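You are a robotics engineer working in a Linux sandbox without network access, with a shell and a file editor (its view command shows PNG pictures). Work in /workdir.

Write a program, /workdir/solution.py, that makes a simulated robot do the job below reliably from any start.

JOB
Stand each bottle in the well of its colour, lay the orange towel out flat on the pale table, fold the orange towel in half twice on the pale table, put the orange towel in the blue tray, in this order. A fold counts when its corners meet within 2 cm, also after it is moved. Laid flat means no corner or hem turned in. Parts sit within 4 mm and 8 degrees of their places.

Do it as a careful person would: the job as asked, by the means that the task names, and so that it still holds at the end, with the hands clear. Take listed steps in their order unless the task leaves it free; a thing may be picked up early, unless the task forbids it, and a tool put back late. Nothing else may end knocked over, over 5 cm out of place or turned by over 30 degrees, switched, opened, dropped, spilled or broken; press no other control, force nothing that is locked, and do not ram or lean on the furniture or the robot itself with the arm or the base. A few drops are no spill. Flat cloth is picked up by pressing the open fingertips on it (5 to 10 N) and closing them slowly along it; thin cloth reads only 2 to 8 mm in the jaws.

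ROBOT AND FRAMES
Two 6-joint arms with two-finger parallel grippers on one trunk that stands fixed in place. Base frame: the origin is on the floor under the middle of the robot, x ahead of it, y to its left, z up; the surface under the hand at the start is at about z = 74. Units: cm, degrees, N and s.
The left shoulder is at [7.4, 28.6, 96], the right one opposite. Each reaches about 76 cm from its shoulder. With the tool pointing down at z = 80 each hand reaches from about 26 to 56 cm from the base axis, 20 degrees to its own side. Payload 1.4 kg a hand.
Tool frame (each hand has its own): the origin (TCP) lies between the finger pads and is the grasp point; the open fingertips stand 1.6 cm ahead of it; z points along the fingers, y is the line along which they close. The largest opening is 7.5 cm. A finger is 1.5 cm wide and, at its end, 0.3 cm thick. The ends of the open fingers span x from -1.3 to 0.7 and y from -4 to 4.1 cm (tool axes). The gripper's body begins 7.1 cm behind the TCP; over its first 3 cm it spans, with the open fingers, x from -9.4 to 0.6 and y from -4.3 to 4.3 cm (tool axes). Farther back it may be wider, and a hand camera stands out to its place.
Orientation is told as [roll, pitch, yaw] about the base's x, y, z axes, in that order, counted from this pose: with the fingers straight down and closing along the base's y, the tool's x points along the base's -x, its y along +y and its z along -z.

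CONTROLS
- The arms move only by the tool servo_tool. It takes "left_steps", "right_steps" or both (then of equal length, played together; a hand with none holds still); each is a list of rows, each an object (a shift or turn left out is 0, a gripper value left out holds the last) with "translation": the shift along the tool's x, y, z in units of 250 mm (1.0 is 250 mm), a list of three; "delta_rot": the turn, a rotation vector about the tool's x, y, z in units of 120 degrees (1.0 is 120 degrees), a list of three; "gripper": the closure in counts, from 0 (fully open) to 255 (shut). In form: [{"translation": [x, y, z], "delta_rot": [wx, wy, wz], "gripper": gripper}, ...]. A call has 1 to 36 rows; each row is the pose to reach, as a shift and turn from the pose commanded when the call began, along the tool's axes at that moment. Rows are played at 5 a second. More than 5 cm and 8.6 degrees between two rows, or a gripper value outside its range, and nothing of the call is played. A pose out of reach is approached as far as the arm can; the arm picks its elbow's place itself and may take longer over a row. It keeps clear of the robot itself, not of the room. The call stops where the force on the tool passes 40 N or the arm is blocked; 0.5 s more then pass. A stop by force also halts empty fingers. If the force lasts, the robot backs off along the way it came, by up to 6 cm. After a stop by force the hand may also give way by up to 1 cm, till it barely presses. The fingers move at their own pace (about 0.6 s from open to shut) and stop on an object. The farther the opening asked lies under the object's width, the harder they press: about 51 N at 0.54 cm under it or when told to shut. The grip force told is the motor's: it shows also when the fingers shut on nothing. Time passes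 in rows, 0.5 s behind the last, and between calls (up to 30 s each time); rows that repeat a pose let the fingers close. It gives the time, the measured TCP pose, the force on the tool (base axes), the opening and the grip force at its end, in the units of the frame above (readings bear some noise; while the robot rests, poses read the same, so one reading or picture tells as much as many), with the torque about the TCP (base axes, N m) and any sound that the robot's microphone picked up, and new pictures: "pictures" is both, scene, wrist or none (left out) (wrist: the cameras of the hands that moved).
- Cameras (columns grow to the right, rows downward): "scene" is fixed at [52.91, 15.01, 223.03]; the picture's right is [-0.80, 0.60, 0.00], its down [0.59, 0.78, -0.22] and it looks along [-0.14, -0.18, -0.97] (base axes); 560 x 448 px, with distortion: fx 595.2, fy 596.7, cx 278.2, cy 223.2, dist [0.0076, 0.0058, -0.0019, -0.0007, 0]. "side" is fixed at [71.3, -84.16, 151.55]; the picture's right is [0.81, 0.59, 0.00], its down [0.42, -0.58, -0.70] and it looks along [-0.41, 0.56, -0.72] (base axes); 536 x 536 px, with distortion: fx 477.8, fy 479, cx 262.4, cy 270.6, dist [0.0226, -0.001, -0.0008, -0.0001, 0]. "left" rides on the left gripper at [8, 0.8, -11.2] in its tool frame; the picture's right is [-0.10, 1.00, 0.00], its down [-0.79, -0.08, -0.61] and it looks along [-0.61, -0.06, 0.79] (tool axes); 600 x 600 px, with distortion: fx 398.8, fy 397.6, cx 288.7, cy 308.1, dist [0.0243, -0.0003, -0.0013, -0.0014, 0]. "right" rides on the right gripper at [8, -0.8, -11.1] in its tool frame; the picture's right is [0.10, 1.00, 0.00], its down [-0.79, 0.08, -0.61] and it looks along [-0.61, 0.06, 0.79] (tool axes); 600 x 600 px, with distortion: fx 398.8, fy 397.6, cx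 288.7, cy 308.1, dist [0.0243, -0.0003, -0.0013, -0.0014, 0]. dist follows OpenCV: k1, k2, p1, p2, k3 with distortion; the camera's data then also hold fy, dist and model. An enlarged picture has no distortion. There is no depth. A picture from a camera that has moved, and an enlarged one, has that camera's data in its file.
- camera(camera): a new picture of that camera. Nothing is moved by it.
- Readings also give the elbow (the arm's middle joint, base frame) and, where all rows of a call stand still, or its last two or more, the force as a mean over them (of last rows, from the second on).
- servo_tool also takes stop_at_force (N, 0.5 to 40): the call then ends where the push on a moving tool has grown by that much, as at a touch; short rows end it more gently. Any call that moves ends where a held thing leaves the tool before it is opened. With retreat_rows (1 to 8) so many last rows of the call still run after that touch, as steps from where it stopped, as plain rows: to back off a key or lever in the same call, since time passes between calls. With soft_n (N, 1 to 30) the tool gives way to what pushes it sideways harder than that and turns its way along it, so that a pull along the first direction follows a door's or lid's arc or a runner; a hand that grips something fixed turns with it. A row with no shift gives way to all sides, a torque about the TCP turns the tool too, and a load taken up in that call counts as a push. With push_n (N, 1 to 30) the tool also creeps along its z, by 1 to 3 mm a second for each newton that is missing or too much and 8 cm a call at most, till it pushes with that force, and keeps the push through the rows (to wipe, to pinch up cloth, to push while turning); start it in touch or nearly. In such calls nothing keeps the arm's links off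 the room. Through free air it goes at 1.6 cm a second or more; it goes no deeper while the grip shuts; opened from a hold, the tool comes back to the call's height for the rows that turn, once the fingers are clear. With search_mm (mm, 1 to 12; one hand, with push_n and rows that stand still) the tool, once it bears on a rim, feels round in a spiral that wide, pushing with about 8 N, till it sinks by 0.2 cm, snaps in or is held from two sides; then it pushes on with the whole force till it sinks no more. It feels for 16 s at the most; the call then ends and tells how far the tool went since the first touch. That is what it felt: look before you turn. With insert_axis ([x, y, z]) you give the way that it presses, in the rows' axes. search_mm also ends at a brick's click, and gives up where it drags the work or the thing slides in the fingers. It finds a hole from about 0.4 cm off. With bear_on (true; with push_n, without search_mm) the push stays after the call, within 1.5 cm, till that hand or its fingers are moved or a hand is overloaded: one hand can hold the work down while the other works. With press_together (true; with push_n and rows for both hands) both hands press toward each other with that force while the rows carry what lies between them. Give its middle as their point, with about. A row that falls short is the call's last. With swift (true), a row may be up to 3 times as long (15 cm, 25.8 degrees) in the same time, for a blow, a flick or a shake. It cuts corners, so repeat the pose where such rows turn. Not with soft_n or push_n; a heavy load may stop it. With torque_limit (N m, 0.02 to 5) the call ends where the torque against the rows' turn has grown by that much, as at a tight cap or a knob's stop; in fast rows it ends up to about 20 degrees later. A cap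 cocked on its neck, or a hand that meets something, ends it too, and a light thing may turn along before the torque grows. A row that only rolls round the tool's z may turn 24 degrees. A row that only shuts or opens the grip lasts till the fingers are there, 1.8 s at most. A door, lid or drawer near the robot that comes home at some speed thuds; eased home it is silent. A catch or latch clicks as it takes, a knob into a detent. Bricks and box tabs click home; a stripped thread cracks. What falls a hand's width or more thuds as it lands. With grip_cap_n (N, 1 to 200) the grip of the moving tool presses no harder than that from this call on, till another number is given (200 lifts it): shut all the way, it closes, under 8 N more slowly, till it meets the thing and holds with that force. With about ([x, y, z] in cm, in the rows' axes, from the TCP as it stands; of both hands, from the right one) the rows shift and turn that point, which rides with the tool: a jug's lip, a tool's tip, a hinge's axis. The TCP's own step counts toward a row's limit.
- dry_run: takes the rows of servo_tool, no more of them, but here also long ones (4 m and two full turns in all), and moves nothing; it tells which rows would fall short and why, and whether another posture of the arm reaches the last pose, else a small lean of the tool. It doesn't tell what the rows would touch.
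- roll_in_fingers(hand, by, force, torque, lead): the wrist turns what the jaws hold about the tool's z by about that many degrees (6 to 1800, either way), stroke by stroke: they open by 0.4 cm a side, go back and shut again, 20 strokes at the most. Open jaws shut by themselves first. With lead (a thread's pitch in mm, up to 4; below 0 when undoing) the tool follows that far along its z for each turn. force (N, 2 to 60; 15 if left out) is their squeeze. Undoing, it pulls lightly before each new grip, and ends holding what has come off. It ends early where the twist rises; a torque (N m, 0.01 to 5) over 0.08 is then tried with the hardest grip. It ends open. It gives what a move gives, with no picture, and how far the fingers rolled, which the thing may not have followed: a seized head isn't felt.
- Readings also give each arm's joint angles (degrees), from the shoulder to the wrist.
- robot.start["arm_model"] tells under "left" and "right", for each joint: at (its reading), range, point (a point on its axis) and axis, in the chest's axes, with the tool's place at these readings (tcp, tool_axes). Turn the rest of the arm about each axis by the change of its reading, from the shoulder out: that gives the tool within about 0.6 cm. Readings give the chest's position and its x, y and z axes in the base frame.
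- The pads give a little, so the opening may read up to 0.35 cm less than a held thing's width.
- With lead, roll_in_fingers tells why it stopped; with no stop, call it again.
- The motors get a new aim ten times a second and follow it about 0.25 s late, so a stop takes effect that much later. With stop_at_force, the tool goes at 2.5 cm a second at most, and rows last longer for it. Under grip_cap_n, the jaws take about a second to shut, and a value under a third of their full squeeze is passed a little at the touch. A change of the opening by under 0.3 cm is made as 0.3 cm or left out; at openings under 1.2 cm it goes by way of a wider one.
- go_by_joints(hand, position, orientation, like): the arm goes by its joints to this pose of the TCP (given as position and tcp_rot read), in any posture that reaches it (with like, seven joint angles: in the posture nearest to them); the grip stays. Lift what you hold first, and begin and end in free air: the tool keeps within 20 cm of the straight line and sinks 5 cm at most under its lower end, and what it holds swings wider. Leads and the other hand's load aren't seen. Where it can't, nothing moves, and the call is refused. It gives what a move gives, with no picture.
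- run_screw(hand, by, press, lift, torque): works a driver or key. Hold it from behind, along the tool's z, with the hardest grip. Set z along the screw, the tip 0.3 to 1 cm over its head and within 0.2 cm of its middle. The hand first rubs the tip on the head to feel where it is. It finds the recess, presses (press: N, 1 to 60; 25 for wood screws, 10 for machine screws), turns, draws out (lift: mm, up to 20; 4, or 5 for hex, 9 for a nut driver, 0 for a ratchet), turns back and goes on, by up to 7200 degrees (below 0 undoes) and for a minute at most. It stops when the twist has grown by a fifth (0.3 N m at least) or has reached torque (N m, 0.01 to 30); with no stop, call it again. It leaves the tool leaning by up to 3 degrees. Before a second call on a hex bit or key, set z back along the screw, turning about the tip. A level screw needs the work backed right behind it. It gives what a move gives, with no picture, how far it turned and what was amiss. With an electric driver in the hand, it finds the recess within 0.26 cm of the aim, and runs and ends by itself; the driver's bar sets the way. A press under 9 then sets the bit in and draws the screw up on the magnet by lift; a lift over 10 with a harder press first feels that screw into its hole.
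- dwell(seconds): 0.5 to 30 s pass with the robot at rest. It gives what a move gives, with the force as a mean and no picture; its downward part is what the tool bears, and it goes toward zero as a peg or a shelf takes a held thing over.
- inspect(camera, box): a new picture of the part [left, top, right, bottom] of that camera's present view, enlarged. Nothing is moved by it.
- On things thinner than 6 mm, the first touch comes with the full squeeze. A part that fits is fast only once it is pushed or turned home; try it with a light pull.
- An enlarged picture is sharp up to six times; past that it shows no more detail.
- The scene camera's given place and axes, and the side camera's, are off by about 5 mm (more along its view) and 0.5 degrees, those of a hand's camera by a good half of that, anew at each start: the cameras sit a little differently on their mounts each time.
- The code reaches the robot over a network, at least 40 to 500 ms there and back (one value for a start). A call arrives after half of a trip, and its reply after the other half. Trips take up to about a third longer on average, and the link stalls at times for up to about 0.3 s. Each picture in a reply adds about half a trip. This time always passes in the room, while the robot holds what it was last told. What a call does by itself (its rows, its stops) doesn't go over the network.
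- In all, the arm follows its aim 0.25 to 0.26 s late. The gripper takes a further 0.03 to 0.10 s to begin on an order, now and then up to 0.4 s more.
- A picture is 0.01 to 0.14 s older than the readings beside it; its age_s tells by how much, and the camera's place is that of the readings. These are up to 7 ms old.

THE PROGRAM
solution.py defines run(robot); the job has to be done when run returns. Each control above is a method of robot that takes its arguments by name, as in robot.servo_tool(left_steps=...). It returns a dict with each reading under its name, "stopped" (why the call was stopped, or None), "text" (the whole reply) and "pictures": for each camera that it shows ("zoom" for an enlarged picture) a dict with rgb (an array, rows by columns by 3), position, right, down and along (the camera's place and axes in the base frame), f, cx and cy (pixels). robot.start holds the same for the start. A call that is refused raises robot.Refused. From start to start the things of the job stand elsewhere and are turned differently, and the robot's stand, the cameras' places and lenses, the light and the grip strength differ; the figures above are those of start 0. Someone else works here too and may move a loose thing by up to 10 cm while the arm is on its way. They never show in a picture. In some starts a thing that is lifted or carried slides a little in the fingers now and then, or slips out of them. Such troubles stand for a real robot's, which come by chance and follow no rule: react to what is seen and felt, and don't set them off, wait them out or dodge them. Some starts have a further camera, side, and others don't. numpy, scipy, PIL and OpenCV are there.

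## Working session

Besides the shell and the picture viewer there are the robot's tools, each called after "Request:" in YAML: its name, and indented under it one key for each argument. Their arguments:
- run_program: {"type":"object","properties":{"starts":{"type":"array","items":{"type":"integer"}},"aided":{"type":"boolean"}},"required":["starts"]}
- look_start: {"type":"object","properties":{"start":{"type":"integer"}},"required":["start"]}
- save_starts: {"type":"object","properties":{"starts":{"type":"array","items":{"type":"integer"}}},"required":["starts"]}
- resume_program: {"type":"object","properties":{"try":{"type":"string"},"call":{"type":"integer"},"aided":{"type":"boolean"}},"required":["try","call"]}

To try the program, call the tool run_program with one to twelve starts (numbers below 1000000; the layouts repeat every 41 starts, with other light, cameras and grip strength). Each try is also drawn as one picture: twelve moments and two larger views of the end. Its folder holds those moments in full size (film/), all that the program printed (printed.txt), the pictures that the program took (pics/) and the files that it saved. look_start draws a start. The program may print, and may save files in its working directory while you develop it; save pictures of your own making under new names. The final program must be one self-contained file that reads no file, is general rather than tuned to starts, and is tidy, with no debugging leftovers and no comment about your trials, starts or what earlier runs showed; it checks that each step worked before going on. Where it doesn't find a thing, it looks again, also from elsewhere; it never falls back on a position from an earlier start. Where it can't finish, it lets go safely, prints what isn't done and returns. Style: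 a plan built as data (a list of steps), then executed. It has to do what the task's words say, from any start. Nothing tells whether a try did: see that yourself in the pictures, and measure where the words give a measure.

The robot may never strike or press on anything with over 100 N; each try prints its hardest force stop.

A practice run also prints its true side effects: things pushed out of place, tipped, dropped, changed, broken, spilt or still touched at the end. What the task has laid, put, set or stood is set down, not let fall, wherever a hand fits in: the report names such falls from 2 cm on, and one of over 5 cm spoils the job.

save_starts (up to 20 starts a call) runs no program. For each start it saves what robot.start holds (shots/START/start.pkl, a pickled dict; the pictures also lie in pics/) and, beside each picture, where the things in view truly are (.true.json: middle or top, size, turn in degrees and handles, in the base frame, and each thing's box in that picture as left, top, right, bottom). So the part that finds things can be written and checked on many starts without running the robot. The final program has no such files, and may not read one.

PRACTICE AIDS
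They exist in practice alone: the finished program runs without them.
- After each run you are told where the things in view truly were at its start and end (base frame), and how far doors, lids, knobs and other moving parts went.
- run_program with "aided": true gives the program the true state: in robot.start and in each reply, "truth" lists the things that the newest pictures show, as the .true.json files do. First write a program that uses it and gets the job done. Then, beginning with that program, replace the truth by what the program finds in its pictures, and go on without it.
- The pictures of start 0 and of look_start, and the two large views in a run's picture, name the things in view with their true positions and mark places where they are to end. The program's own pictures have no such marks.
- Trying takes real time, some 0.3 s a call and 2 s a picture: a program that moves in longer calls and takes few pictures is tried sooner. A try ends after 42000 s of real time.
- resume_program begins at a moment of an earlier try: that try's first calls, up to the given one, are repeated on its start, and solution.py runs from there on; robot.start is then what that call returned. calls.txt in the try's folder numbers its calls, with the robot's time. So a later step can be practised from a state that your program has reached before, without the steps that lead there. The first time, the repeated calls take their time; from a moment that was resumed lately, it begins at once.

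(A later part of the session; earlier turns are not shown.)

View /workdir/viz/a.jpg

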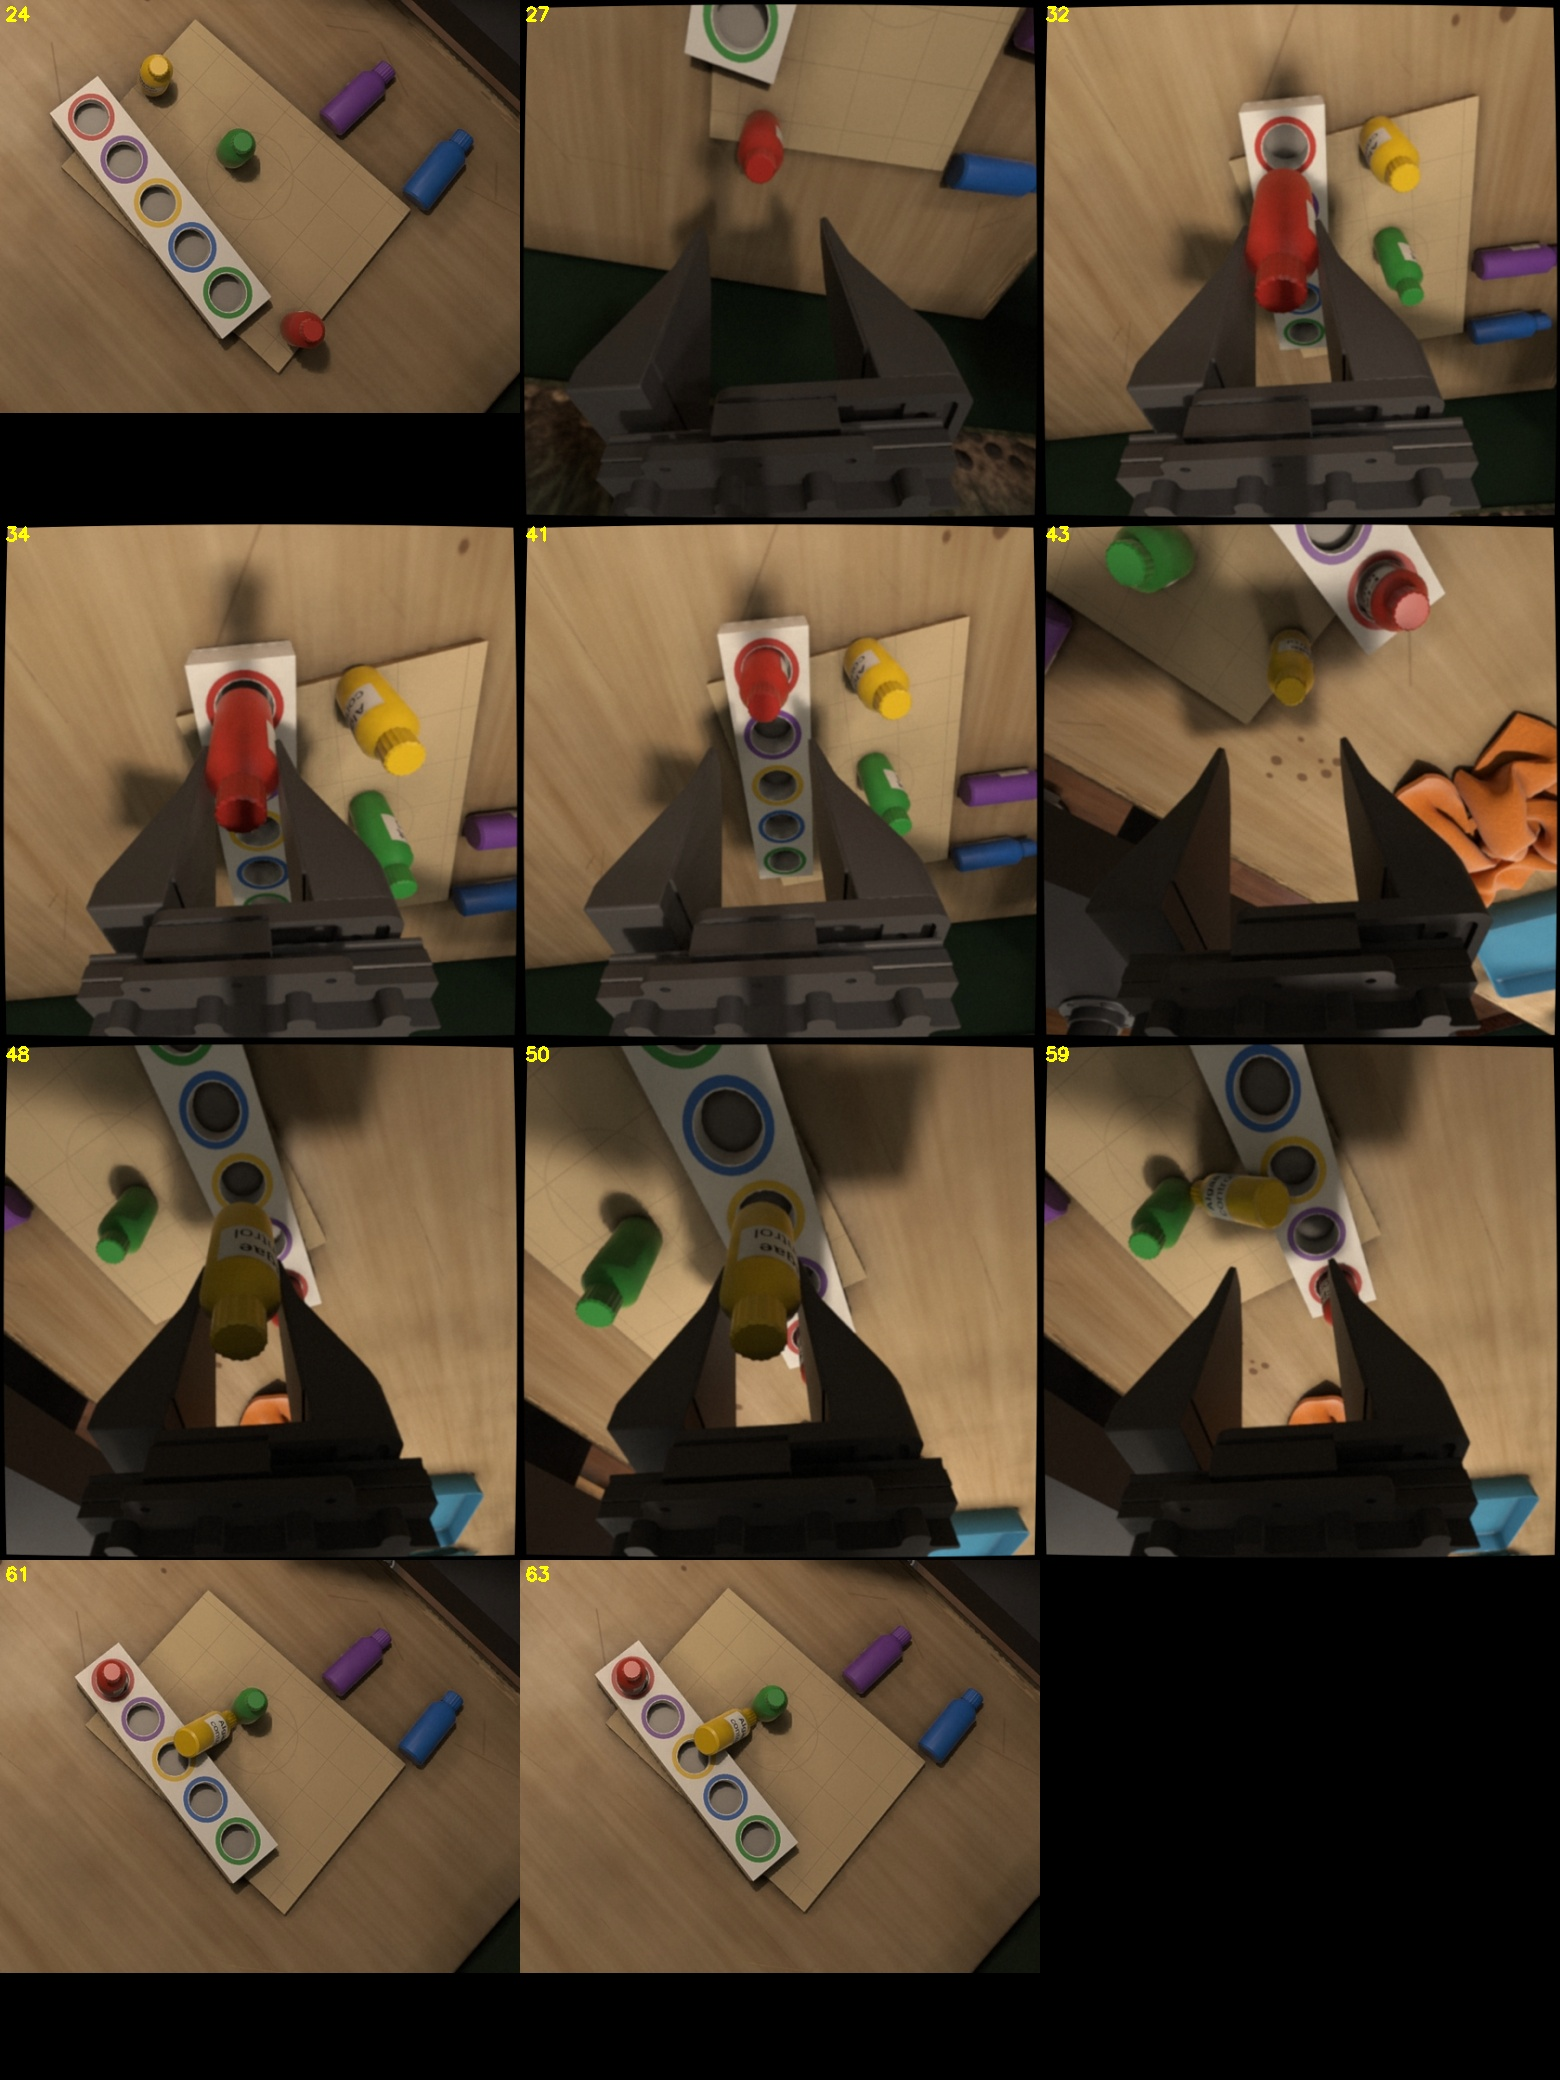

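```bash
cd /workdir; python3 dev/build.py all >/dev/null; ls runs | sed 's/_start.*//' | uniq -c | tr '\n' ' '; echo; for d in runs/*; do if [ -f $d/views.pkl ] && grep -q INSERT $d/log.txt 2>/dev/null; then echo -n "$(basename $d) "; fi; done; echo; python3 - <<'E'
import sys; sys.path.insert(0,'/workdir/dev')
from v import *
V=views('071_start2')
for k,t in V[-1].truth.items(): print(k,t)
E
cat dev/common.py | head -40; nproc
```

```text
      1 003       8 004       1 005       6 006       6 007       1 008       1 009       1 010       1 011       1 012       1 013       1 014       1 015       1 016       1 017       1 018       1 019       1 020       1 021       1 022       1 023       1 024       1 025       1 026       3 027       8 028       4 029       4 030       4 031       1 032       1 033       1 034       1 035       1 036       1 037       4 038       6 039       8 040       1 041       1 042       1 043       1 044       1 045       1 046       1 047       1 048       1 049       8 050       1 051       1 052       1 053       1 054      10 055      10 056       1 057       1 058       8 059       8 060      12 061       1 062      12 063       1 064       1 065      12 066      12 067      12 068      12 069      12 070      12 071 
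027_start0 027_start22 027_start7 028_start0 028_start15 028_start21 028_start22 028_start23 028_start5 028_start7 029_start0 029_start17 029_start23 029_start7 030_start15 030_start17 030_start21 030_start7 031_start15 031_start17 031_start20 031_start7 071_start1 071_start10 071_start11 071_start12 071_start13 071_start2 071_start3 071_start4 071_start5 071_start6 071_start7 071_start9 
white bottle holder {'name': 'white bottle holder', 'centre': [46.2, 17.3, 76.3], 'size': [24.4, 5.6, 2.8], 'yaw': -96.0, 'tilt': 0, 'foot_top_z': [74.9, 77.7]}
green treatment bottle {'name': 'green treatment bottle', 'centre': [47.1, 26.8, 79.4], 'size': [2.9, 2.9, 8.0], 'yaw': -140.0, 'tilt': 0, 'foot_top_z': [75.4, 83.4]}
blue treatment bottle {'name': 'blue treatment bottle', 'centre': [46.6, 21.9, 79.4], 'size': [2.9, 2.9, 8.0], 'yaw': 145.0, 'tilt': 0, 'foot_top_z': [75.4, 83.4]}
yellow treatment bottle {'name': 'yellow treatment bottle', 'centre': [46.3, 17.3, 79.4], 'size': [2.9, 2.9, 8.0], 'yaw': 25.0, 'tilt': 0, 'foot_top_z': [75.4, 83.4]}
purple treatment bottle {'name': 'purple treatment bottle', 'centre': [45.6, 12.6, 79.4], 'size': [2.9, 2.9, 8.0], 'yaw': 24.0, 'tilt': 0, 'foot_top_z': [75.4, 83.4]}
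red treatment bottle {'name': 'red treatment bottle', 'centre': [45.4, 7.7, 79.4], 'size': [2.9, 2.9, 8.0], 'yaw': -135.0, 'tilt': 0, 'foot_top_z': [75.4, 83.4]}
orange towel {'name': 'orange towel', 'centre': [39.8, -19.7, 76.1], 'corners': [[25.6, -27.2, 74.5], [43.2, -29.0, 74.3], [47.2, -8.8, 74.5], [35.3, -8.0, 75.0]], 'top_z': 81.2, 'own_corners': [[49.2, -21.7, 74.3], [44.4, -11.1, 74.3], [38.6, -7.0, 76.5], [25.6, -27.2, 74.5]], 'lies_open': 0.3}
pale table {'name': 'pale table', 'top': [55.0, -29.2, 74.0], 'size': [156.5, 78.4], 'yaw': 90.0}
towel tray {'name': 'towel tray', 'top': [39.4, -49.1, 74.4], 'size': [23.4, 32.4], 'yaw': -108.0}
small project board {'name': 'small project board', 'centre': [39.8, 21.2, 74.4], 'size': [26.0, 19.0, 0.9], 'yaw': -86.0, 'tilt': 0, 'foot_top_z': [74.0, 74.9]}
blue tray {'name': 'blue tray', 'centre': [39.4, -49.1, 75.7], 'size': [24.0, 33.0, 3.5], 'yaw': -108.0, 'tilt': 0, 'foot_top_z': [74.0, 77.5]}
import pickle,json,glob,os,numpy as np,cv2
def load(s): return pickle.load(open(f'/workdir/shots/{s}/start.pkl','rb'))
def truth(s):
    T={}
    for f in glob.glob(f'/workdir/shots/{s}/pics/*.true.json'):
        for t in json.load(open(f))['things']: T[t['name']]=t
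    return T
def montage(ims,cols,path,labels=None,size=None):
    ims=[np.ascontiguousarray(i) for i in ims]
    if size: ims=[cv2.resize(i,(int(i.shape[1]*size/max(i.shape[:2])),int(i.shape[0]*size/max(i.shape[:2]))),interpolation=cv2.INTER_AREA) for i in ims]
    h=max(i.shape[0] for i in ims);w=max(i.shape[1] for i in ims)
    rows=(len(ims)+cols-1)//cols
    M=np.zeros((rows*h,cols*w,3),np.uint8)
    for k,i in enumerate(ims):
        i=i.copy()
        if labels: cv2.putText(i,str(labels[k]),(5,20),0,0.6,(255,255,0),2)
        M[k//cols*h:k//cols*h+i.shape[0],k%cols*w:k%cols*w+i.shape[1]]=i
    cv2.imwrite(path,M[:,:,::-1])
2
```

```bash
cd /workdir; for s in 3 12; do echo == $s; grep -v "   mv\|  carry\|lowered\|aligned\|calibration" runs/071_start$s/log.txt | sed 's/np.float64//g' | cut -c1-150 | awk '/find the towel/{exit} {print}' | head -90; done
```

```text
== 3
[0 0s] STEP calibrate the arms and the cameras 1
[21 25s] STEP find the bottles' holder 1
[24 29s] holder fit 2061 2061 0.11 [-0.01  0.    0.01  0.   -0.16  0.05]
[24 29s] bottle red [(0.09), (1.74), (1.99)] [29.89 22.49 74.9 ] [0. 0. 1.]
[24 29s] bottle purple [(0.1), (2.21), (1.94)] [42.79  9.27 74.9 ] [0. 0. 1.]
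[24 29s] bottle yellow [(0.07), (1.73), (1.89)] [28.57 15.75 74.9 ] [0. 0. 1.]
[24 29s] bottle blue [(1.65), (0.27), (0.07)] [26.81 30.69 75.45] [0.1  0.99 0.  ]
[24 29s] bottle green [(0.17), (2.23), (1.97)] [36.4   8.45 74.9 ] [0. 0. 1.]
[24 29s] STEP stand each bottle in its well 1
[24 29s] INSERT red 1.21 left [ 0.  0. -1.] 5.0
[27 43s] before grip red 0.06 [ 0.25 -0.08  0.  ]
[30 48s] TROUBLE stopped in row 3 (left hand): the held thing left the tool; the commanded pose is now the measured one
[34 55s] holder fit 2083 2083 0.11 [-0.01 -0.11  0.    0.   -0.13  0.03]
[34 55s] bottle red [(1.88), (0.24), (0.05)] [28.13 22.3  76.35] [0.97 0.25 0.  ]
[34 55s] bottle purple [(0.11), (2.21), (1.95)] [42.81  9.27 74.9 ] [0. 0. 1.]
[34 55s] bottle yellow [(0.07), (1.73), (1.86)] [28.56 15.75 74.9 ] [0. 0. 1.]
[34 55s] bottle blue [(1.64), (0.28), (0.08)] [26.83 30.71 75.45] [0.1 1.  0. ]
[34 55s] bottle green [(0.17), (2.18), (1.95)] [36.42  8.46 74.9 ] [0. 0. 1.]
[34 55s] STEP stand each bottle in its well 2
[34 55s] INSERT purple 1.27 left [ 0.  0. -1.] 5.0
[36 63s] before grip purple 0.1 [ 0.06 -0.18  0.  ]
[41 70s] holder fit 1115 1124 0.1 [ 0.07 -0.09  0.09 -0.07  0.17 -0.27]
[43 72s] holder fit 1103 1118 0.11 [-0.15 -0.03  0.   -0.19 -0.25  0.09]
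[51 80s] STEP stand each bottle in its well 3
[51 80s] INSERT yellow 1.18 left [ 0.  0. -1.] 5.0
[53 84s] before grip yellow 0.05 [ 0.11 -0.1   0.  ]
[58 91s] holder fit 882 882 0.11 [ 0.18 -0.01 -0.05  0.01  0.1  -0.07]
[60 92s] holder fit 765 765 0.11 [ 0.01  0.06  0.05 -0.02  0.22  0.3 ]
[67 99s] STEP stand each bottle in its well 4
[67 99s] INSERT green 1.21 left [ 0.  0. -1.] 5.0
[69 105s] before grip green 0.15 [-0.03 -0.17  0.  ]
[74 113s] holder fit 757 774 0.11 [-0.07  0.17 -0.01 -0.   -0.4  -0.17]
[76 114s] holder fit 801 902 0.13 [-0.09  0.12  0.02 -0.13 -0.19  0.11]
[84 122s] STEP stand each bottle in its well 5
[84 122s] STAND red 5.75 left [0.97 0.   0.26] 5.0 [38.46 -1.   75.45] False
[86 125s] before grip red 0.04 [0.04 0.07 0.  ]
[96 143s] STAND red 0.62 left [ 0.74 -0.   -0.67] 5.0 [29.  12.  74.9] True
[99 151s] before grip red 0.07 [-0.21  0.31  0.  ]
[109 167s] INSERT red 1.19 left [ 0.  0. -1.] 5.0
[111 173s] before grip red 0.7 [-0.14 -0.53  0.  ]
[111 173s] TROUBLE the red bottle is not where it was
[114 176s] holder fit 1440 1441 0.11 [-0.   -0.    0.    0.   -0.08  0.04]
[114 176s] bottle red [(0.11), (1.8), (1.98)] [28.87 11.75 74.9 ] [0. 0. 1.]
[114 176s] bottle blue [(1.63), (0.28), (0.08)] [26.83 30.7  75.45] [0.1 1.  0. ]
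[114 176s] STEP stand each bottle in its well 6
[114 176s] STAND blue 2.97 left [ 0.97 -0.    0.26] 5.0 [27.   -6.46 75.45] False
[116 183s] before grip blue 0.01 [0.25 0.17 0.  ]
[126 199s] STAND blue 0.52 left [ 0.74 -0.   -0.67] 5.0 [38.  0. 74.] True
[129 204s] before grip blue 0.07 [-0.12 -0.42  0.  ]
[139 220s] INSERT blue 1.57 left [-0.15 -0.09 -0.98] 5.0
[141 223s] before grip blue 0.06 [ 0.13 -0.01  0.  ]
[146 232s] holder fit 576 576 0.11 [ 0.06  0.14  0.02 -0.02 -0.18 -0.17]
[148 233s] holder fit 664 673 0.12 [-0.07  0.12  0.05  0.06 -0.52  0.18]
[157 242s] STEP stand each bottle in its well 7
[157 242s] INSERT red 1.19 left [ 0.  0. -1.] 5.0
[159 245s] before grip red 0.66 [ 0.03 -0.19  0.  ]
[159 245s] TROUBLE the red bottle is not where it was
[162 248s] holder fit 1106 1108 0.1 [-0.01 -0.01  0.    0.   -0.06  0.  ]
[162 248s] bottle red [(0.11), (1.79), (1.97)] [28.87 11.75 74.9 ] [0. 0. 1.]
[162 248s] STEP stand each bottle in its well 8
[162 248s] INSERT red 1.19 left [ 0.  0. -1.] 5.0
[164 254s] before grip red 0.07 [0.09 0.03 0.  ]
[170 261s] holder fit 696 716 0.11 [ 0.04 -0.01  0.03  0.02  0.26 -0.13]
[172 263s] holder fit 650 697 0.12 [ 0.05  0.08  0.04  0.07 -0.74 -0.19]
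[182 274s] holder fit 1135 1140 0.11 [-0.    0.01  0.    0.   -0.07  0.02]
== 12
[0 0s] STEP calibrate the arms and the cameras 1
[21 28s] STEP find the bottles' holder 1
[24 32s] holder fit 2231 2231 0.12 [-0.11 -0.11 -0.    0.01  0.02  0.48]
[24 32s] bottle red [(1.46), (0.03), (0.24)] [29.3  31.9  75.45] [-1.    0.05  0.  ]
[24 32s] bottle purple [(0.08), (1.68), (1.6)] [33.63 19.47 74.9 ] [0. 0. 1.]
[24 32s] bottle yellow [(0.04), (1.7), (1.5)] [33.18  9.08 74.9 ] [0. 0. 1.]
[24 32s] bottle blue [(1.53), (0.23), (0.04)] [35.66 32.84 75.45] [-0.1   0.99  0.  ]
[24 32s] bottle green [(0.07), (1.74), (1.64)] [33.4  14.27 74.9 ] [0. 0. 1.]
[24 32s] STEP stand each bottle in its well 1
[24 32s] INSERT purple 1.2 left [ 0.  0. -1.] 5.0
[27 45s] before grip purple 0.1 [ 0.11 -0.04  0.  ]
[32 53s] holder fit 1200 1200 0.12 [ 0.   -0.24 -0.02 -0.06  0.25 -0.14]
[34 55s] holder fit 1046 1065 0.12 [ 0.04  0.05  0.   -0.13  0.03  0.06]
[41 63s] STEP stand each bottle in its well 2
[41 63s] INSERT yellow 1.47 left [ 0.  0. -1.] 5.0
[43 68s] before grip yellow 0.06 [-0.01 -0.39  0.  ]
[48 79s] holder fit 1393 1393 0.12 [ 0.12  0.09  0.05 -0.06 -0.15  0.  ]
[50 81s] holder fit 1183 1201 0.12 [-0.22 -0.17 -0.07 -0.1   0.06 -0.14]
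[58 91s] STEP stand each bottle in its well 3
[58 91s] INSERT green 1.18 left [ 0.  0. -1.] 5.0
[60 94s] before grip green 0.05 [ 0.11 -0.21  0.  ]
[65 102s] holder fit 971 971 0.12 [ 0.05  0.28 -0.    0.02  0.2   0.07]
[67 104s] holder fit 926 931 0.13 [ 0.01  0.02  0.03 -0.05  0.1   0.14]
[74 112s] STEP stand each bottle in its well 4
[74 112s] STAND red 2.26 left [ 0.97 -0.    0.26] 5.0 [27.   -3.46 75.45] False
[76 117s] before grip red 0.03 [-0.21 -0.06  0.  ]
[85 135s] STAND red 0.63 left [ 0.74 -0.   -0.67] 5.0 [32.  15.  74.9] True
[88 140s] before grip red 0.07 [-0.22 -0.08  0.  ]
[97 156s] INSERT red 1.21 left [ 0.  0. -1.] 5.0
[99 160s] before grip red 0.69 [-0.31 -0.15  0.  ]
[99 160s] TROUBLE the red bottle is not where it was
[102 163s] holder fit 1695 1703 0.12 [-0.11 -0.1   0.    0.   -0.05  0.47]
[102 163s] bottle red [(0.05), (1.65), (1.53)] [31.69 15.23 74.9 ] [0. 0. 1.]
[102 163s] bottle blue [(1.52), (0.05), (0.24)] [35.69 32.87 75.45] [-0.11  0.99  0.  ]
[102 163s] STEP stand each bottle in its well 5
[102 163s] INSERT red 1.22 left [ 0.  0. -1.] 5.0
[104 169s] before grip red 0.68 [-0.04 -0.54  0.  ]
[104 169s] TROUBLE the red bottle is not where it was
[107 173s] holder fit 1630 1638 0.12 [-0.11  0.   -0.    0.   -0.02  0.46]
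[107 173s] bottle red [(0.05), (1.66), (1.52)] [31.7  15.23 74.9 ] [0. 0. 1.]
[107 173s] bottle blue [(1.52), (0.04), (0.24)] [35.7  32.87 75.45] [-0.11  0.99  0.  ]
[107 173s] STEP stand each bottle in its well 6
[107 173s] STAND blue 0.83 left [ 1. -0. -0.] 5.0 [42.   39.   75.45] False
[109 181s] before grip blue 0.05 [-0.09  0.13  0.  ]
[119 199s] STAND blue 0.62 left [ 0.74 -0.   -0.67] 5.0 [32.  24.  74.9] True
[122 203s] before grip blue 0.02 [-0.31 -0.4   0.  ]
[132 220s] INSERT blue 1.53 left [-0.17  0.   -0.98] 5.0
[134 224s] before grip blue 0.08 [-0.04 -0.61  0.  ]
[140 233s] holder fit 825 850 0.14 [ 0.02  0.07  0.02  0.05 -0.64 -0.09]
[142 235s] holder fit 516 536 0.15 [-0.02 -0.22  0.13 -0.19 -2.6   0.17]
[149 243s] STEP stand each bottle in its well 7
[149 243s] INSERT red 1.23 left [ 0.  0. -1.] 5.0
[151 249s] before grip red 0.71 [-0.03 -0.49  0.  ]
[151 249s] TROUBLE the red bottle is not where it was
[154 253s] holder fit 1524 1554 0.12 [ 0.01 -0.1   0.    0.01  0.04 -0.33]
[154 253s] bottle red [(0.06), (1.66), (1.51)] [31.7  15.22 74.9 ] [0. 0. 1.]
[154 253s] STEP stand each bottle in its well 8
[154 253s] INSERT red 1.22 left [ 0.  0. -1.] 5.0
[156 259s] before grip red 0.69 [-0.03 -0.38  0.  ]
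[156 259s] TROUBLE the red bottle is not where it was
[159 263s] holder fit 1531 1560 0.12 [ 0.01 -0.09  0.    0.01  0.04 -0.33]
[159 263s] bottle red [(0.06), (1.66), (1.53)] [31.69 15.22 74.9 ] [0. 0. 1.]
[159 263s] STEP stand each bottle in its well 9
[159 263s] INSERT red 1.22 left [ 0.  0. -1.] 5.0
[161 268s] before grip red 0.69 [-0.02 -0.42  0.  ]
[161 268s] TROUBLE the red bottle is not where it was
[164 272s] holder fit 1516 1547 0.12 [ 0.01 -0.09  0.    0.01  0.05 -0.33]
[164 272s] bottle red [(0.05), (1.66), (1.51)] [31.69 15.22 74.9 ] [0. 0. 1.]
[164 272s] STEP stand each bottle in its well 10
[164 272s] INSERT red 1.22 left [ 0.  0. -1.] 5.0
[166 278s] before grip red 0.71 [-0.05 -0.42  0.  ]
[166 278s] TROUBLE the red bottle is not where it was
[169 282s] holder fit 1530 1562 0.12 [ 0.01 -0.1   0.    0.01  0.05 -0.34]
[169 282s] bottle red [(0.05), (1.66), (1.52)] [31.7  15.21 74.9 ] [0. 0. 1.]
[169 282s] STEP stand each bottle in its well 11
[169 282s] INSERT red 1.22 left [ 0.  0. -1.] 5.0
[171 287s] before grip red 0.71 [-0.05 -0.41  0.  ]
[171 287s] TROUBLE the red bottle is not where it was
[174 291s] holder fit 1531 1559 0.12 [ 0.01 -0.09  0.    0.01  0.03 -0.32]
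[174 291s] bottle red [(0.05), (1.66), (1.52)] [31.7  15.21 74.9 ] [0. 0. 1.]
[174 291s] STEP stand each bottle in its well 12
[174 291s] INSERT red 1.22 left [ 0.  0. -1.] 5.0
[176 297s] before grip red 0.21 [-0.01 -0.28  0.  ]
[181 305s] holder fit 754 778 0.13 [ 0.09 -0.11  0.07  0.01  0.26 -0.38]
[183 307s] holder fit 660 720 0.13 [-0.01 -0.03  0.04  0.04 -0.57  0.28]
[192 318s] holder fit 1420 1456 0.13 [-0.1   0.03  0.    0.01 -0.07  0.48]
```

```bash
cd /workdir; python3 - <<'E'
import sys; sys.path.insert(0,'/workdir/dev')
from v import *
for r,ns in (('071_start3',(162,182,9999)),('071_start5',(24,150,9999))):
  V=views(r)
  for n in ns:
    v=[v for v in V if v.n<=n][-1]
    print(r,v.n,[(k.split()[0],t.get('centre'),t.get('tilt'),t.get('yaw')) for k,t in v.truth.items() if 'bottle' in k])
ims=[cv2.imread(f'/workdir/runs/{p}')[...,::-1] for p in ('071_start3/d111_b.jpg','071_start3/d159_b.jpg','071_start12/d099_b.jpg','071_start12/d176_b.jpg')]
montage(ims,4,'/workdir/viz/a.jpg',None,480)
E
```

```text
071_start3 162 [('white', [40.6, 24.0, 76.3], 0, -78.0), ('green', [38.6, 33.6, 79.4], 0, 172.0), ('blue', [39.8, 28.8, 79.4], 0, -93.0), ('yellow', [40.5, 24.0, 79.4], 0, 129.0), ('purple', [41.4, 19.3, 79.4], 0, 146.0), ('red', [29.0, 10.8, 78.9], 0, 164.0)]
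071_start3 182 [('white', [40.6, 24.0, 76.3], 0, -78.0), ('green', [38.6, 33.6, 79.4], 0, 172.0), ('blue', [39.8, 28.8, 79.4], 0, -93.0), ('yellow', [40.5, 24.0, 79.4], 0, 129.0), ('purple', [41.4, 19.3, 79.4], 0, 146.0), ('red', [42.6, 14.7, 79.4], 0, 178.0)]
071_start3 351 [('white', [40.0, 20.0, 76.3], 0, -86.0), ('green', [39.2, 29.7, 79.4], 0, 164.0), ('blue', [39.8, 24.8, 79.4], 0, -101.0), ('yellow', [39.8, 20.0, 79.4], 0, 122.0), ('purple', [40.4, 15.4, 79.4], 0, 128.0), ('red', [31.3, 8.8, 78.9], 0, 168.0)]
071_start5 24 [('white', [46.7, 17.2, 76.3], 0, 84.0), ('green', [37.3, 15.7, 78.9], 0, -4.0), ('blue', [29.0, 34.2, 78.9], 0, 99.0), ('yellow', [23.8, 18.9, 75.4], 90, 87.0), ('purple', [32.3, 5.8, 75.4], 90, 1.0), ('red', [22.9, 27.0, 75.4], 90, -88.0)]
071_start5 140 [('white', [46.7, 17.2, 76.3], 0, 84.0), ('green', [45.6, 7.5, 79.4], 0, -27.0), ('blue', [46.2, 12.4, 79.4], 0, 61.0), ('yellow', [28.3, 3.6, 75.4], 90, -29.0), ('purple', [47.1, 22.0, 79.4], 0, -82.0), ('red', [47.9, 26.7, 79.4], 0, -142.0)]
071_start5 342 [('white', [48.2, 8.4, 76.2], 4, 121.0), ('green', [53.0, 0.2, 78.7], 4, 16.0), ('blue', [50.4, 4.2, 79.0], 4, 105.0), ('yellow', [48.1, 8.3, 79.3], 4, 109.0), ('purple', [45.6, 12.3, 79.6], 4, -44.0), ('red', [43.2, 16.3, 79.8], 4, -102.0)]
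```

View /workdir/viz/a.jpg

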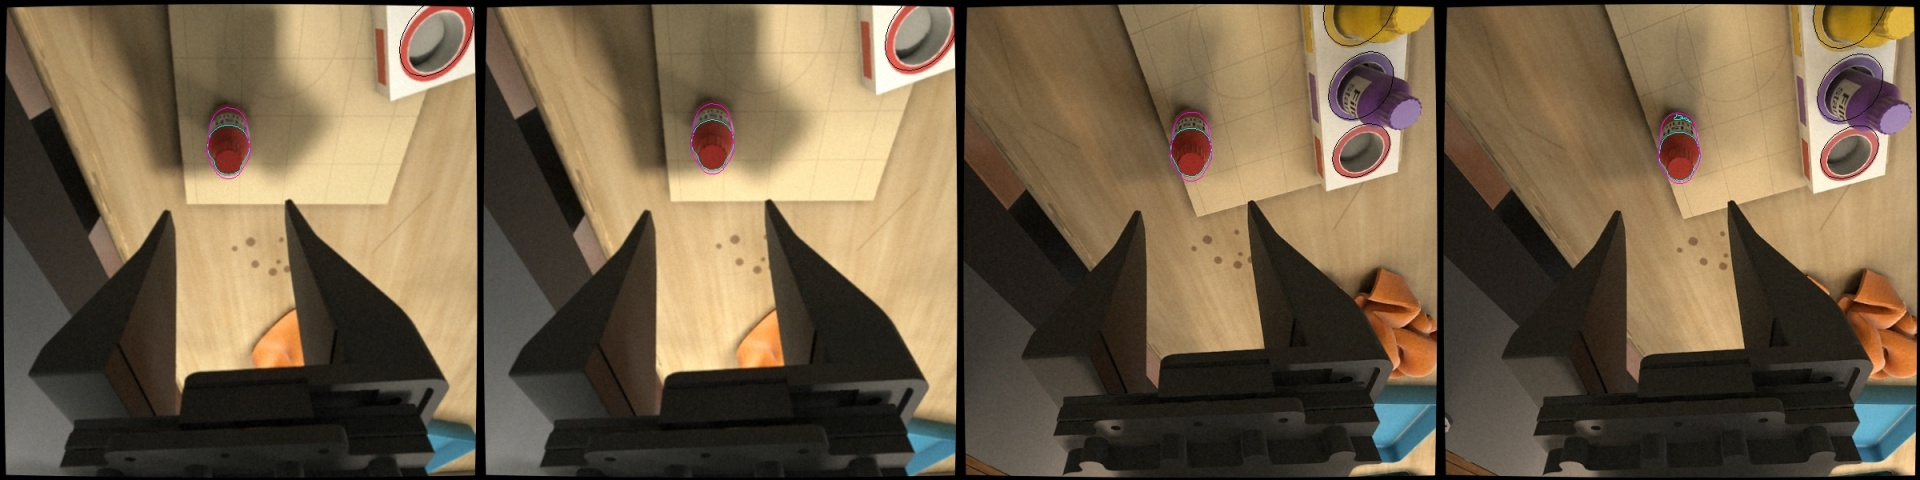

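```bash
cd /workdir; cat > dev/h7.py <<'E'
import sys; sys.path.insert(0,'/workdir/dev')
from v import *
for d in sorted(glob.glob(f'/workdir/runs/{sys.argv[1]}*')):
  r=os.path.basename(d);last={};pn=0
  for v in views(r):
    for k,t in v.truth.items():
      if k in('white bottle holder','blue tray','small project board') or 'treatment' in k and last.get('white bottle holder') is not None and k in last and abs(last[k][2]-79.4)<.2 and abs(t['centre'][2]-79.4)>.3:
        c=np.r_[t['centre'],t['yaw']]
        if k in last and (np.linalg.norm(c[:3]-last[k][:3])>0.8): print(r,pn,v.n,k,last[k],'->',c)
      if 'centre' in t and 'yaw' in t: last[k]=np.r_[t['centre'],t['yaw']]
    pn=v.n
E
python3 dev/h7.py 071
```

```text
071_start12 195 202 blue tray [  37.3  -43.7   75.7 -111. ] -> [  35.   -49.    75.7 -111. ]
071_start3 224 237 white bottle holder [ 40.6  24.   76.3 -78. ] -> [ 40.   20.   76.3 -86. ]
071_start3 296 309 red treatment bottle [ 40.1   9.9  79.6 169. ] -> [ 31.3   8.8  78.9 168. ]
071_start4 118 123 green treatment bottle [  44.1   31.5   79.4 -175. ] -> [  43.7   31.4   89.2 -174. ]
071_start5 171 179 blue tray [ 40.7 -42.1  75.7 -84. ] -> [ 41.1 -48.   75.7 -84. ]
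071_start5 191 203 white bottle holder [46.7 17.2 76.3 84. ] -> [44.9 11.7 76.3 84. ]
071_start5 300 308 white bottle holder [44.9 11.7 76.3 84. ] -> [ 48.2   8.4  76.2 121. ]
071_start5 300 308 green treatment bottle [ 43.9   2.1  79.4 -23. ] -> [53.   0.2 78.7 16. ]
071_start5 300 308 blue treatment bottle [44.4  7.  79.4 70. ] -> [ 50.4   4.2  79.  105. ]
071_start5 300 308 red treatment bottle [  45.9   21.3   79.4 -140. ] -> [  43.2   16.3   79.8 -102. ]
071_start5 333 341 blue tray [ 41.1 -48.   75.7 -84. ] -> [ 40.7 -42.6  75.7 -85. ]
071_start6 117 122 red treatment bottle [  45.4   33.9   79.4 -117. ] -> [  45.1   33.5   89.2 -116. ]
071_start6 173 178 green treatment bottle [47.3 14.6 79.4 63. ] -> [47.1 14.6 89.2 64. ]
071_start6 193 201 blue tray [  45.7  -39.9   75.7 -110. ] -> [  44.4  -43.5   75.7 -110. ]
071_start6 356 362 blue tray [  44.5  -43.5   75.7 -110. ] -> [  47.6  -43.    75.7 -112. ]
071_start6 386 394 blue tray [  47.6  -43.    75.7 -112. ] -> [  49.2  -39.2   75.7 -111. ]
```

```bash
cd /workdir; awk -F'[][ ]' '$2>=218 && $2<=238' runs/071_start3/log.txt | cut -c1-210; echo; awk -F'[][ ]' '$2>=290 && $2<=310' runs/071_start3/log.txt | cut -c1-210
```

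```text
[218 372s]    mv r tip [ 38.16  -5.9  141.1 ] err [0.17 0.14 0.1 ] 0.36 F [-0.6 -0.1 -0.7] w 0.2   
[218 372s] level pose left [38.16 -5.9  92.1 ] -70.0 72.0 0.0 0.27
[219 376s]    mv l tip [34.14  7.17 95.83] err [0.59 0.42 0.13] 0.48 F [-0.3  0.7  0.5] w 7.48   
[220 376s] level pose left [39.41 -5.43 87.5 ] -70.0 72.0 0.0 0.02
[221 379s]    mv l tip [34.63  7.03 91.19] err [-0.19 -0.19  0.1 ] 0.14 F [-0.2 -0.6  1.4] w 7.48   
[222 379s] lowest [  3.94   1.74 -53.21] 0.01 [ 0.42 -0.91  0.01]
[222 379s]       TRUE [ 40.8  -9.7  98.8  38.5   2.4  87.8  31.4  -5.6 114.4  36.3  -6.7 141.3] top 141.6 open 0.14 gaps03,12,01,23 [ 5.41 10.7  12.32  5.02]
[222 379s] level pose left [42.11 -4.17 87.9 ] -100.0 72.0 0.0 1.72
[223 381s]    mv l tip [44.15  8.72 91.5 ] err [-0.3  -0.36  0.01] 0.39 F [-2.6 -0.6  0. ] w 7.48   
[224 381s] lowest [  0.81   8.41 -53.32] 0.05 [-0.39 -0.92 -0.01]
[224 381s]       TRUE [ 40.7  -9.7  98.8  39.3   1.6  87.7  31.4  -5.  114.4  36.3  -6.7 141.3] top 141.6 open 0.13 gaps03,12,01,23 [ 5.33 10.29 11.39  5.19]
[224 381s] level pose left [38.98  2.51 89.69] -110.0 60.0 195.0 8.04
[225 388s]    mv l tip [41.7   9.92 86.29] err [ 0.09  0.21 -0.02] 0.59 F [ 5.1 -0.2  1.5] w 7.46   
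[226 389s]    mv l tip [38.2   1.28 88.56] err [-0.22  0.32 -0.25] 0.16 F [ 0.7  0.3 -1.8] w 7.48   
[227 391s]    mv l tip [38.25  1.2  88.63] err [ 0.05 -0.08  0.08] 0.16 F [0.  0.4 0.1] w 0.32   
[228 393s]   carry [('l', array([38. ,  9.3, 95. ]), array([-15.,  15., -45.])), ('r', array([ 38., -17., 136.]), array([ -0., -15.,  -0.]))] 0.78
[228 393s]   carry [('l', array([ 36.  ,  13.36, 115.5 ]), array([-15.,   0., -15.])), ('r', array([ 36.  , -35.36, 115.5 ]), array([-15., -15.,   0.]))] 0.79
[228 393s]   carry [('l', array([ 38.,  -5., 136.]), array([-15., -15., -30.])), ('r', array([ 38. , -31.3,  95. ]), array([ 0., 15., 15.]))] 0.88
[229 398s]    mv l tip [ 38.29  -5.28 135.78] err [ 0.29 -0.31 -0.2 ] 0.97 F [-0.6  1.5 -4.6] w 0.31   
[229 398s]    mv r tip [ 38.59 -31.44  95.43] err [ 0.56 -0.15  0.42] 0.8 F [-0.8 -0.3  0.3] w 0.2   
[229 398s]   carry [('l', array([ 24.5,   1. , 120.5]), array([  4., -14., -30.])), ('r', array([ 32., -23.,  83.]), array([ 0.,  0., 15.]))] 0.53
[230 402s]    mv l tip [ 24.62   0.7  120.54] err [ 0.12 -0.3   0.05] 0.52 F [ 0.7 -0.3  1.4] w 0.27   
[230 402s]    mv r tip [ 32.75 -23.21  83.42] err [ 0.7  -0.22  0.4 ] 0.93 F [-0.4 -0.2  0.3] w 0.2   
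[230 402s]   carry [('l', array([ 26. ,   1. , 119.5]), array([  4., -15., -15.])), ('r', array([ 32., -23.,  83.]), array([0., 0., 0.]))] 0.12
[230 402s]   carry [('l', array([ 41. ,   1. , 112.5]), array([0., 0., 0.])), ('r', array([ 32., -23.,  83.]), array([0., 0., 0.]))] 0.11
[231 406s]    mv l tip [ 41.22   0.96 112.75] err [ 0.22 -0.04  0.26] 0.9 F [-0.7 -0.1 -1.5] w 0.27   
[231 406s]    mv r tip [ 32.65 -23.08  83.32] err [ 0.61 -0.1   0.31] 1.14 F [ 1.2  0.3 -0.1] w 0.2   
[231 406s]   carry [('l', array([ 49.,   1., 103.]), array([0., 0., 0.])), ('r', array([ 32., -23.,  83.]), array([0., 0., 0.]))] 0.07
[231 406s]   carry [('l', array([56.,  1., 92.]), array([0., 0., 0.])), ('r', array([ 32., -23.,  83.]), array([0., 0., 0.]))] 0.05
[231 406s]   carry [('l', array([60.,  1., 80.]), array([0., 0., 0.])), ('r', array([ 32., -23.,  83.]), array([0., 0., 0.]))] 0.04
[232 410s]    mv l tip [60.27  0.77 80.24] err [ 0.26 -0.24  0.25] 0.31 F [-3.   2.7  1.4] w 0.27   
[232 410s]    mv r tip [ 32.65 -23.08  83.32] err [ 0.61 -0.1   0.31] 1.14 F [ 0.8 -0.1 -0.4] w 0.2   
[233 412s]    mv l tip [61.7  -0.79 81.61] err [ 0.35 -0.19  0.28] 0.44 F [-4.5  3.1  1. ] w 5.47   
[234 413s]    mv l tip [63.18 -0.81 85.48] err [ 0.32 -0.22  0.14] 0.33 F [-2.6  1.9 -0.7] w 5.47   
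[235 414s]    mv l tip [62.98 -0.82 88.11] err [ 0.13 -0.24  0.12] 0.16 F [-0.7  0.5 -1.6] w 5.47   
[236 418s]    mv l tip [19.35  7.4  98.31] err [ 0.36 -0.1   0.28] 0.33 F [ 1.6 -3.5  1.6] w 5.47   
[237 418s] tip left [34.88 -1.64 75.4 ] -50 0.16
[238 422s]    mv l tip [32.67  0.65 88.75] err [-0.24 -0.07 -0.17] 0.69 F [-1.6  1.8 -0.1] w 6.19   

[290 555s]    mv l tip [ 8.15  3.81 98.23] err [-0.13 -0.29  0.2 ] 0.54 F [ 0.5 -2.4  1.5] w 5.47   
[290 555s]    mv r tip [  5.77 -56.01  97.72] err [-0.22  0.04 -0.33] 0.58 F [ 0.6 -1.4 -0.2] w 5.47   
[291 555s] tray 0.19 [ 50.27 -52.56  74.  ] -22.81
[292 555s] TOWEL area 958.02 at [47.51 -8.9 ] -0.11 sides [29.33 31.88 29.56 32.13] ragged 0.51 flaws [0.2, 1.2, 0.1, 0.2]
[292 555s]       TRUE [ 57.4 -25.8  76.7  58.6   3.   76.   31.2   4.9  75.2  30.2 -24.5  74.3] top 77.2 open 0.72 gaps03,12,01,23 [27.23 27.47 28.82 29.42]
[292 555s] STEP lay the towel out flat 3
[292 555s] take corners 0.12 {'left': (np.float64(55.0), array([-0.04, -0.1 , -0.99])), 'right': (np.float64(-53.0), array([-0.04,  0.1 , -0.99]))}
[293 560s]    mv l tip [32.49  4.81 89.22] err [ 0.12 -0.05  0.33] 0.1 F [-2.1  0.9 -0.8] w 5.76   
[293 560s]    mv r tip [ 32.4  -22.13  88.7 ] err [-0.39  0.09 -0.19] 0.47 F [-1.8 -0.4  0. ] w 5.76   
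[294 561s]    mv l tip [32.62  4.64 79.96] err [ 0.23 -0.24  0.43] 0.14 F [ 0.9 -0.1  1.1] w 5.76   
[294 561s]    mv r tip [ 32.72 -22.37  79.56] err [-0.09 -0.14  0.01] 0.14 F [0.  1.2 1.4] w 5.76   
[295 561s] confirm left 2.5 73 0
[295 561s] confirm left -2.5 73 0
[296 561s] confirm right 2.5 73 0
[296 561s] confirm right -2.5 73 0
[297 563s]    mv l tip [34.09  4.67 75.3 ] err [ 1.6  -0.27  0.79] 4.63 F [-2.   0.4 25.5] w 5.76   
[297 563s]    mv r tip [ 32.76 -22.31  74.42] err [-0.06 -0.08 -0.13] 0.31 F [-1.6 -0.5  1.2] w 5.76   
[298 567s]    mv l tip [34.5   3.6  76.21] err [-0.16  0.47  1.74] 1.26 F [-4.1  1.6  9.8] w 0.9 {'push_n': 6, 'insert_axis': [-0.10449264397394828, 0.026176948307873153, 0.9941810975534692]}  
[299 570s]    mv r tip [ 34.31 -20.42  74.07] err [-0.72 -0.02 -0.37] 1.61 F [-1.8 -2.6  8.8] w 0.39 {'push_n': 6, 'insert_axis': [-0.10449264397394828, -0.026176948307873153, 0.9941810975534692]}  
[300 572s]    mv l tip [34.64  3.22 79.3 ] err [ 0.07 -0.34 -0.44] 0.52 F [-0.1  0.6 -1.9] w 0.99   
[300 572s]    mv r tip [ 34.94 -20.46  77.24] err [ 0.56 -0.04 -0.33] 0.46 F [-0.4 -0.6 -1.1] w 0.39   
[300 572s]   carry [('l', array([35.33,  3.99, 83.  ]), array([0., 0., 0.])), ('r', array([ 35.69, -21.27,  83.  ]), array([0., 0., 0.]))] 0.07
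[300 572s]   carry [('l', array([ 39.33,   4.05, 102.  ]), array([-15., -15.,  -0.])), ('r', array([ 39.69, -21.21, 102.  ]), array([  0., -15.,  -0.]))] 0.49
[301 574s]    mv l tip [ 39.38   4.12 101.77] err [ 0.07  0.07 -0.22] 0.34 F [ 2.1 -1.1 -1.7] w 0.99   
[301 574s]    mv r tip [ 39.53 -20.96 101.64] err [-0.16  0.25 -0.34] 1.32 F [-2.7  0.3 -3. ] w 0.39   
[301 574s]   carry [('l', array([ 49.  ,   1.63, 121.  ]), array([-30., -45., -15.])), ('r', array([ 49.  , -23.63, 121.  ]), array([ 15., -45.,   0.]))] 1.14
[301 574s]   carry [('l', array([ 74.  ,   1.63, 119.5 ]), array([-15., -90.,  -0.])), ('r', array([ 74.  , -23.63, 119.5 ]), array([ 15., -75.,   0.]))] 2.76
[302 579s]    mv l tip [ 74.03   1.94 119.54] err [0.04 0.31 0.05] 0.89 F [-2.9  0.9 -2.1] w 0.99   
[302 579s]    mv r tip [ 73.89 -23.16 119.36] err [-0.11  0.47 -0.12] 1.13 F [ 2.2 -1.   0.2] w 0.39   
[302 579s]   carry [('l', array([ 74.  ,   1.63, 117.3 ]), array([ -0., -90.,   0.])), ('r', array([ 74.  , -23.63, 117.3 ]), array([ 15., -75.,   0.]))] 2.0
[302 579s]   carry [('l', array([ 71.  ,   1.63, 115.3 ]), array([-15., -75.,   0.])), ('r', array([ 71.  , -23.63, 115.3 ]), array([ 30., -60.,   0.]))] 1.79
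[302 579s]   carry [('l', array([ 67.  ,   1.63, 112.5 ]), array([ -0., -75.,   0.])), ('r', array([ 67.  , -23.63, 112.5 ]), array([ 15., -60.,   0.]))] 1.53
[303 582s]    mv l tip [ 66.89   1.79 112.14] err [-0.09  0.17 -0.34] 0.77 F [-1.2  1.1 -0.9] w 0.99   
[303 582s]    mv r tip [ 66.87 -23.27 111.76] err [-0.13  0.37 -0.73] 0.84 F [-0.4 -0.5 -2.1] w 0.39   
[303 582s]   carry [('l', array([ 55.  ,   1.63, 101.  ]), array([-15., -30.,   0.])), ('r', array([ 55.  , -23.63, 101.  ]), array([ -0., -30.,  -0.]))] 0.91
[303 582s]   carry [('l', array([44.  ,  1.63, 90.  ]), array([-15.,   0.,  -0.])), ('r', array([ 44.  , -23.63,  90.  ]), array([0., 0., 0.]))] 0.31
[303 582s]   carry [('l', array([29.5 ,  1.63, 81.  ]), array([0., 0., 0.])), ('r', array([ 29.5 , -23.63,  81.  ]), array([0., 0., 0.]))] 0.44
[303 582s]   carry [('l', array([23.5 ,  1.63, 75.6 ]), array([ 0., 30., -0.])), ('r', array([ 23.5 , -23.63,  75.6 ]), array([15., 15.,  0.]))] 4.15
[304 588s]    mv l tip [25.35  1.42 77.35] err [ 1.6  -0.29  1.9 ] 9.42 F [ 0.9 -1.1  1.2] w 0.99  stopped in row 27 (left hand): the force on the tool passed its limit at 40 N (the readings are from after the 
[304 588s]    mv r tip [ 25.71 -23.46  77.25] err [2.07 0.1  1.5 ] 7.3 F [-0.4 -0.2 -0.9] w 0.37  stopped in row 27 (left hand): the force on the tool passed its limit at 40 N (the readings are from after the s
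[304 588s] TROUBLE stopped in row 27 (left hand): the force on the tool passed its limit at 40 N (the readings are from after the stop); the commanded pose is now the measured one
[304 588s]   carry [('l', array([25.35,  1.42, 77.39]), array([0., 0., 0.])), ('r', array([ 25.71, -23.46,  77.3 ]), array([0., 0., 0.]))] 0.0
[304 588s]   carry [('l', array([25.35,  1.42, 77.5 ]), array([0., 0., 0.])), ('r', array([ 25.71, -23.46,  77.41]), array([0., 0., 0.]))] 0.0
[305 590s]    mv l tip [25.35  1.46 77.43] err [ 0.02  0.03 -0.07] 0.16 F [ 0.5 -1.  -1. ] w 0.99   ['stops so far: 1, the hardest at 40 N']
[305 590s]    mv r tip [ 25.65 -23.47  77.41] err [-0.09 -0.01  0.  ] 0.15 F [-0.2  0.5  0.5] w 0.37   ['stops so far: 1, the hardest at 40 N']
[306 590s]    mv l tip [25.34  1.46 77.42] err [ 0.01  0.02 -0.08] 0.18 F [ 0.9 -1.2 -0.5] w 5.0   ['stops so far: 1, the hardest at 40 N']
[306 590s]    mv r tip [ 25.53 -23.52  77.45] err [-0.23 -0.05  0.05] 0.41 F [-1.3  1.   0.4] w 5.03   ['stops so far: 1, the hardest at 40 N']
[307 592s]    mv l tip [25.54  1.46 87.74] err [ 0.22  0.02 -0.27] 0.1 F [-1.1  1.8 -0.4] w 5.0   ['stops so far: 1, the hardest at 40 N']
[307 592s]    mv r tip [ 25.46 -23.68  87.76] err [-0.34 -0.19 -0.23] 0.46 F [ 1.   0.6 -0.7] w 5.03   ['stops so far: 1, the hardest at 40 N']
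[308 596s]    mv l tip [ 8.22  4.13 98.04] err [-0.04  0.02  0.01] 0.34 F [ 0.7 -2.4  0.5] w 5.0   ['stops so far: 1, the hardest at 40 N']
[308 596s]    mv r tip [ 22.94 -49.92  98.28] err [0.21 0.   0.24] 0.28 F [ 1.6 -2.1  0.8] w 5.03   ['stops so far: 1, the hardest at 40 N']
[309 596s] tray 0.19 [ 50.27 -52.56  74.  ] -22.81
[310 596s] TOWEL area 584.55 at [ 45.21 -21.46] -0.65 sides [ 4.76 44.81 14.56 46.69] ragged 4.87 flaws [1.9, 26.4, 29.5, 16.7, 7.2, 3.2, 3.2]
[310 596s]       TRUE [ 56.4 -25.5  74.3  67.6 -16.1  76.   32.7 -20.9  74.3  20.2 -24.7  74.3] top 77.4 open 0.45 gaps03,12,01,23 [36.21 35.23 14.62 13.06]
[310 596s] STEP lay the towel out flat 4
[310 596s] tip right [ 25.61 -22.4   75.4 ] 26 3.22
```

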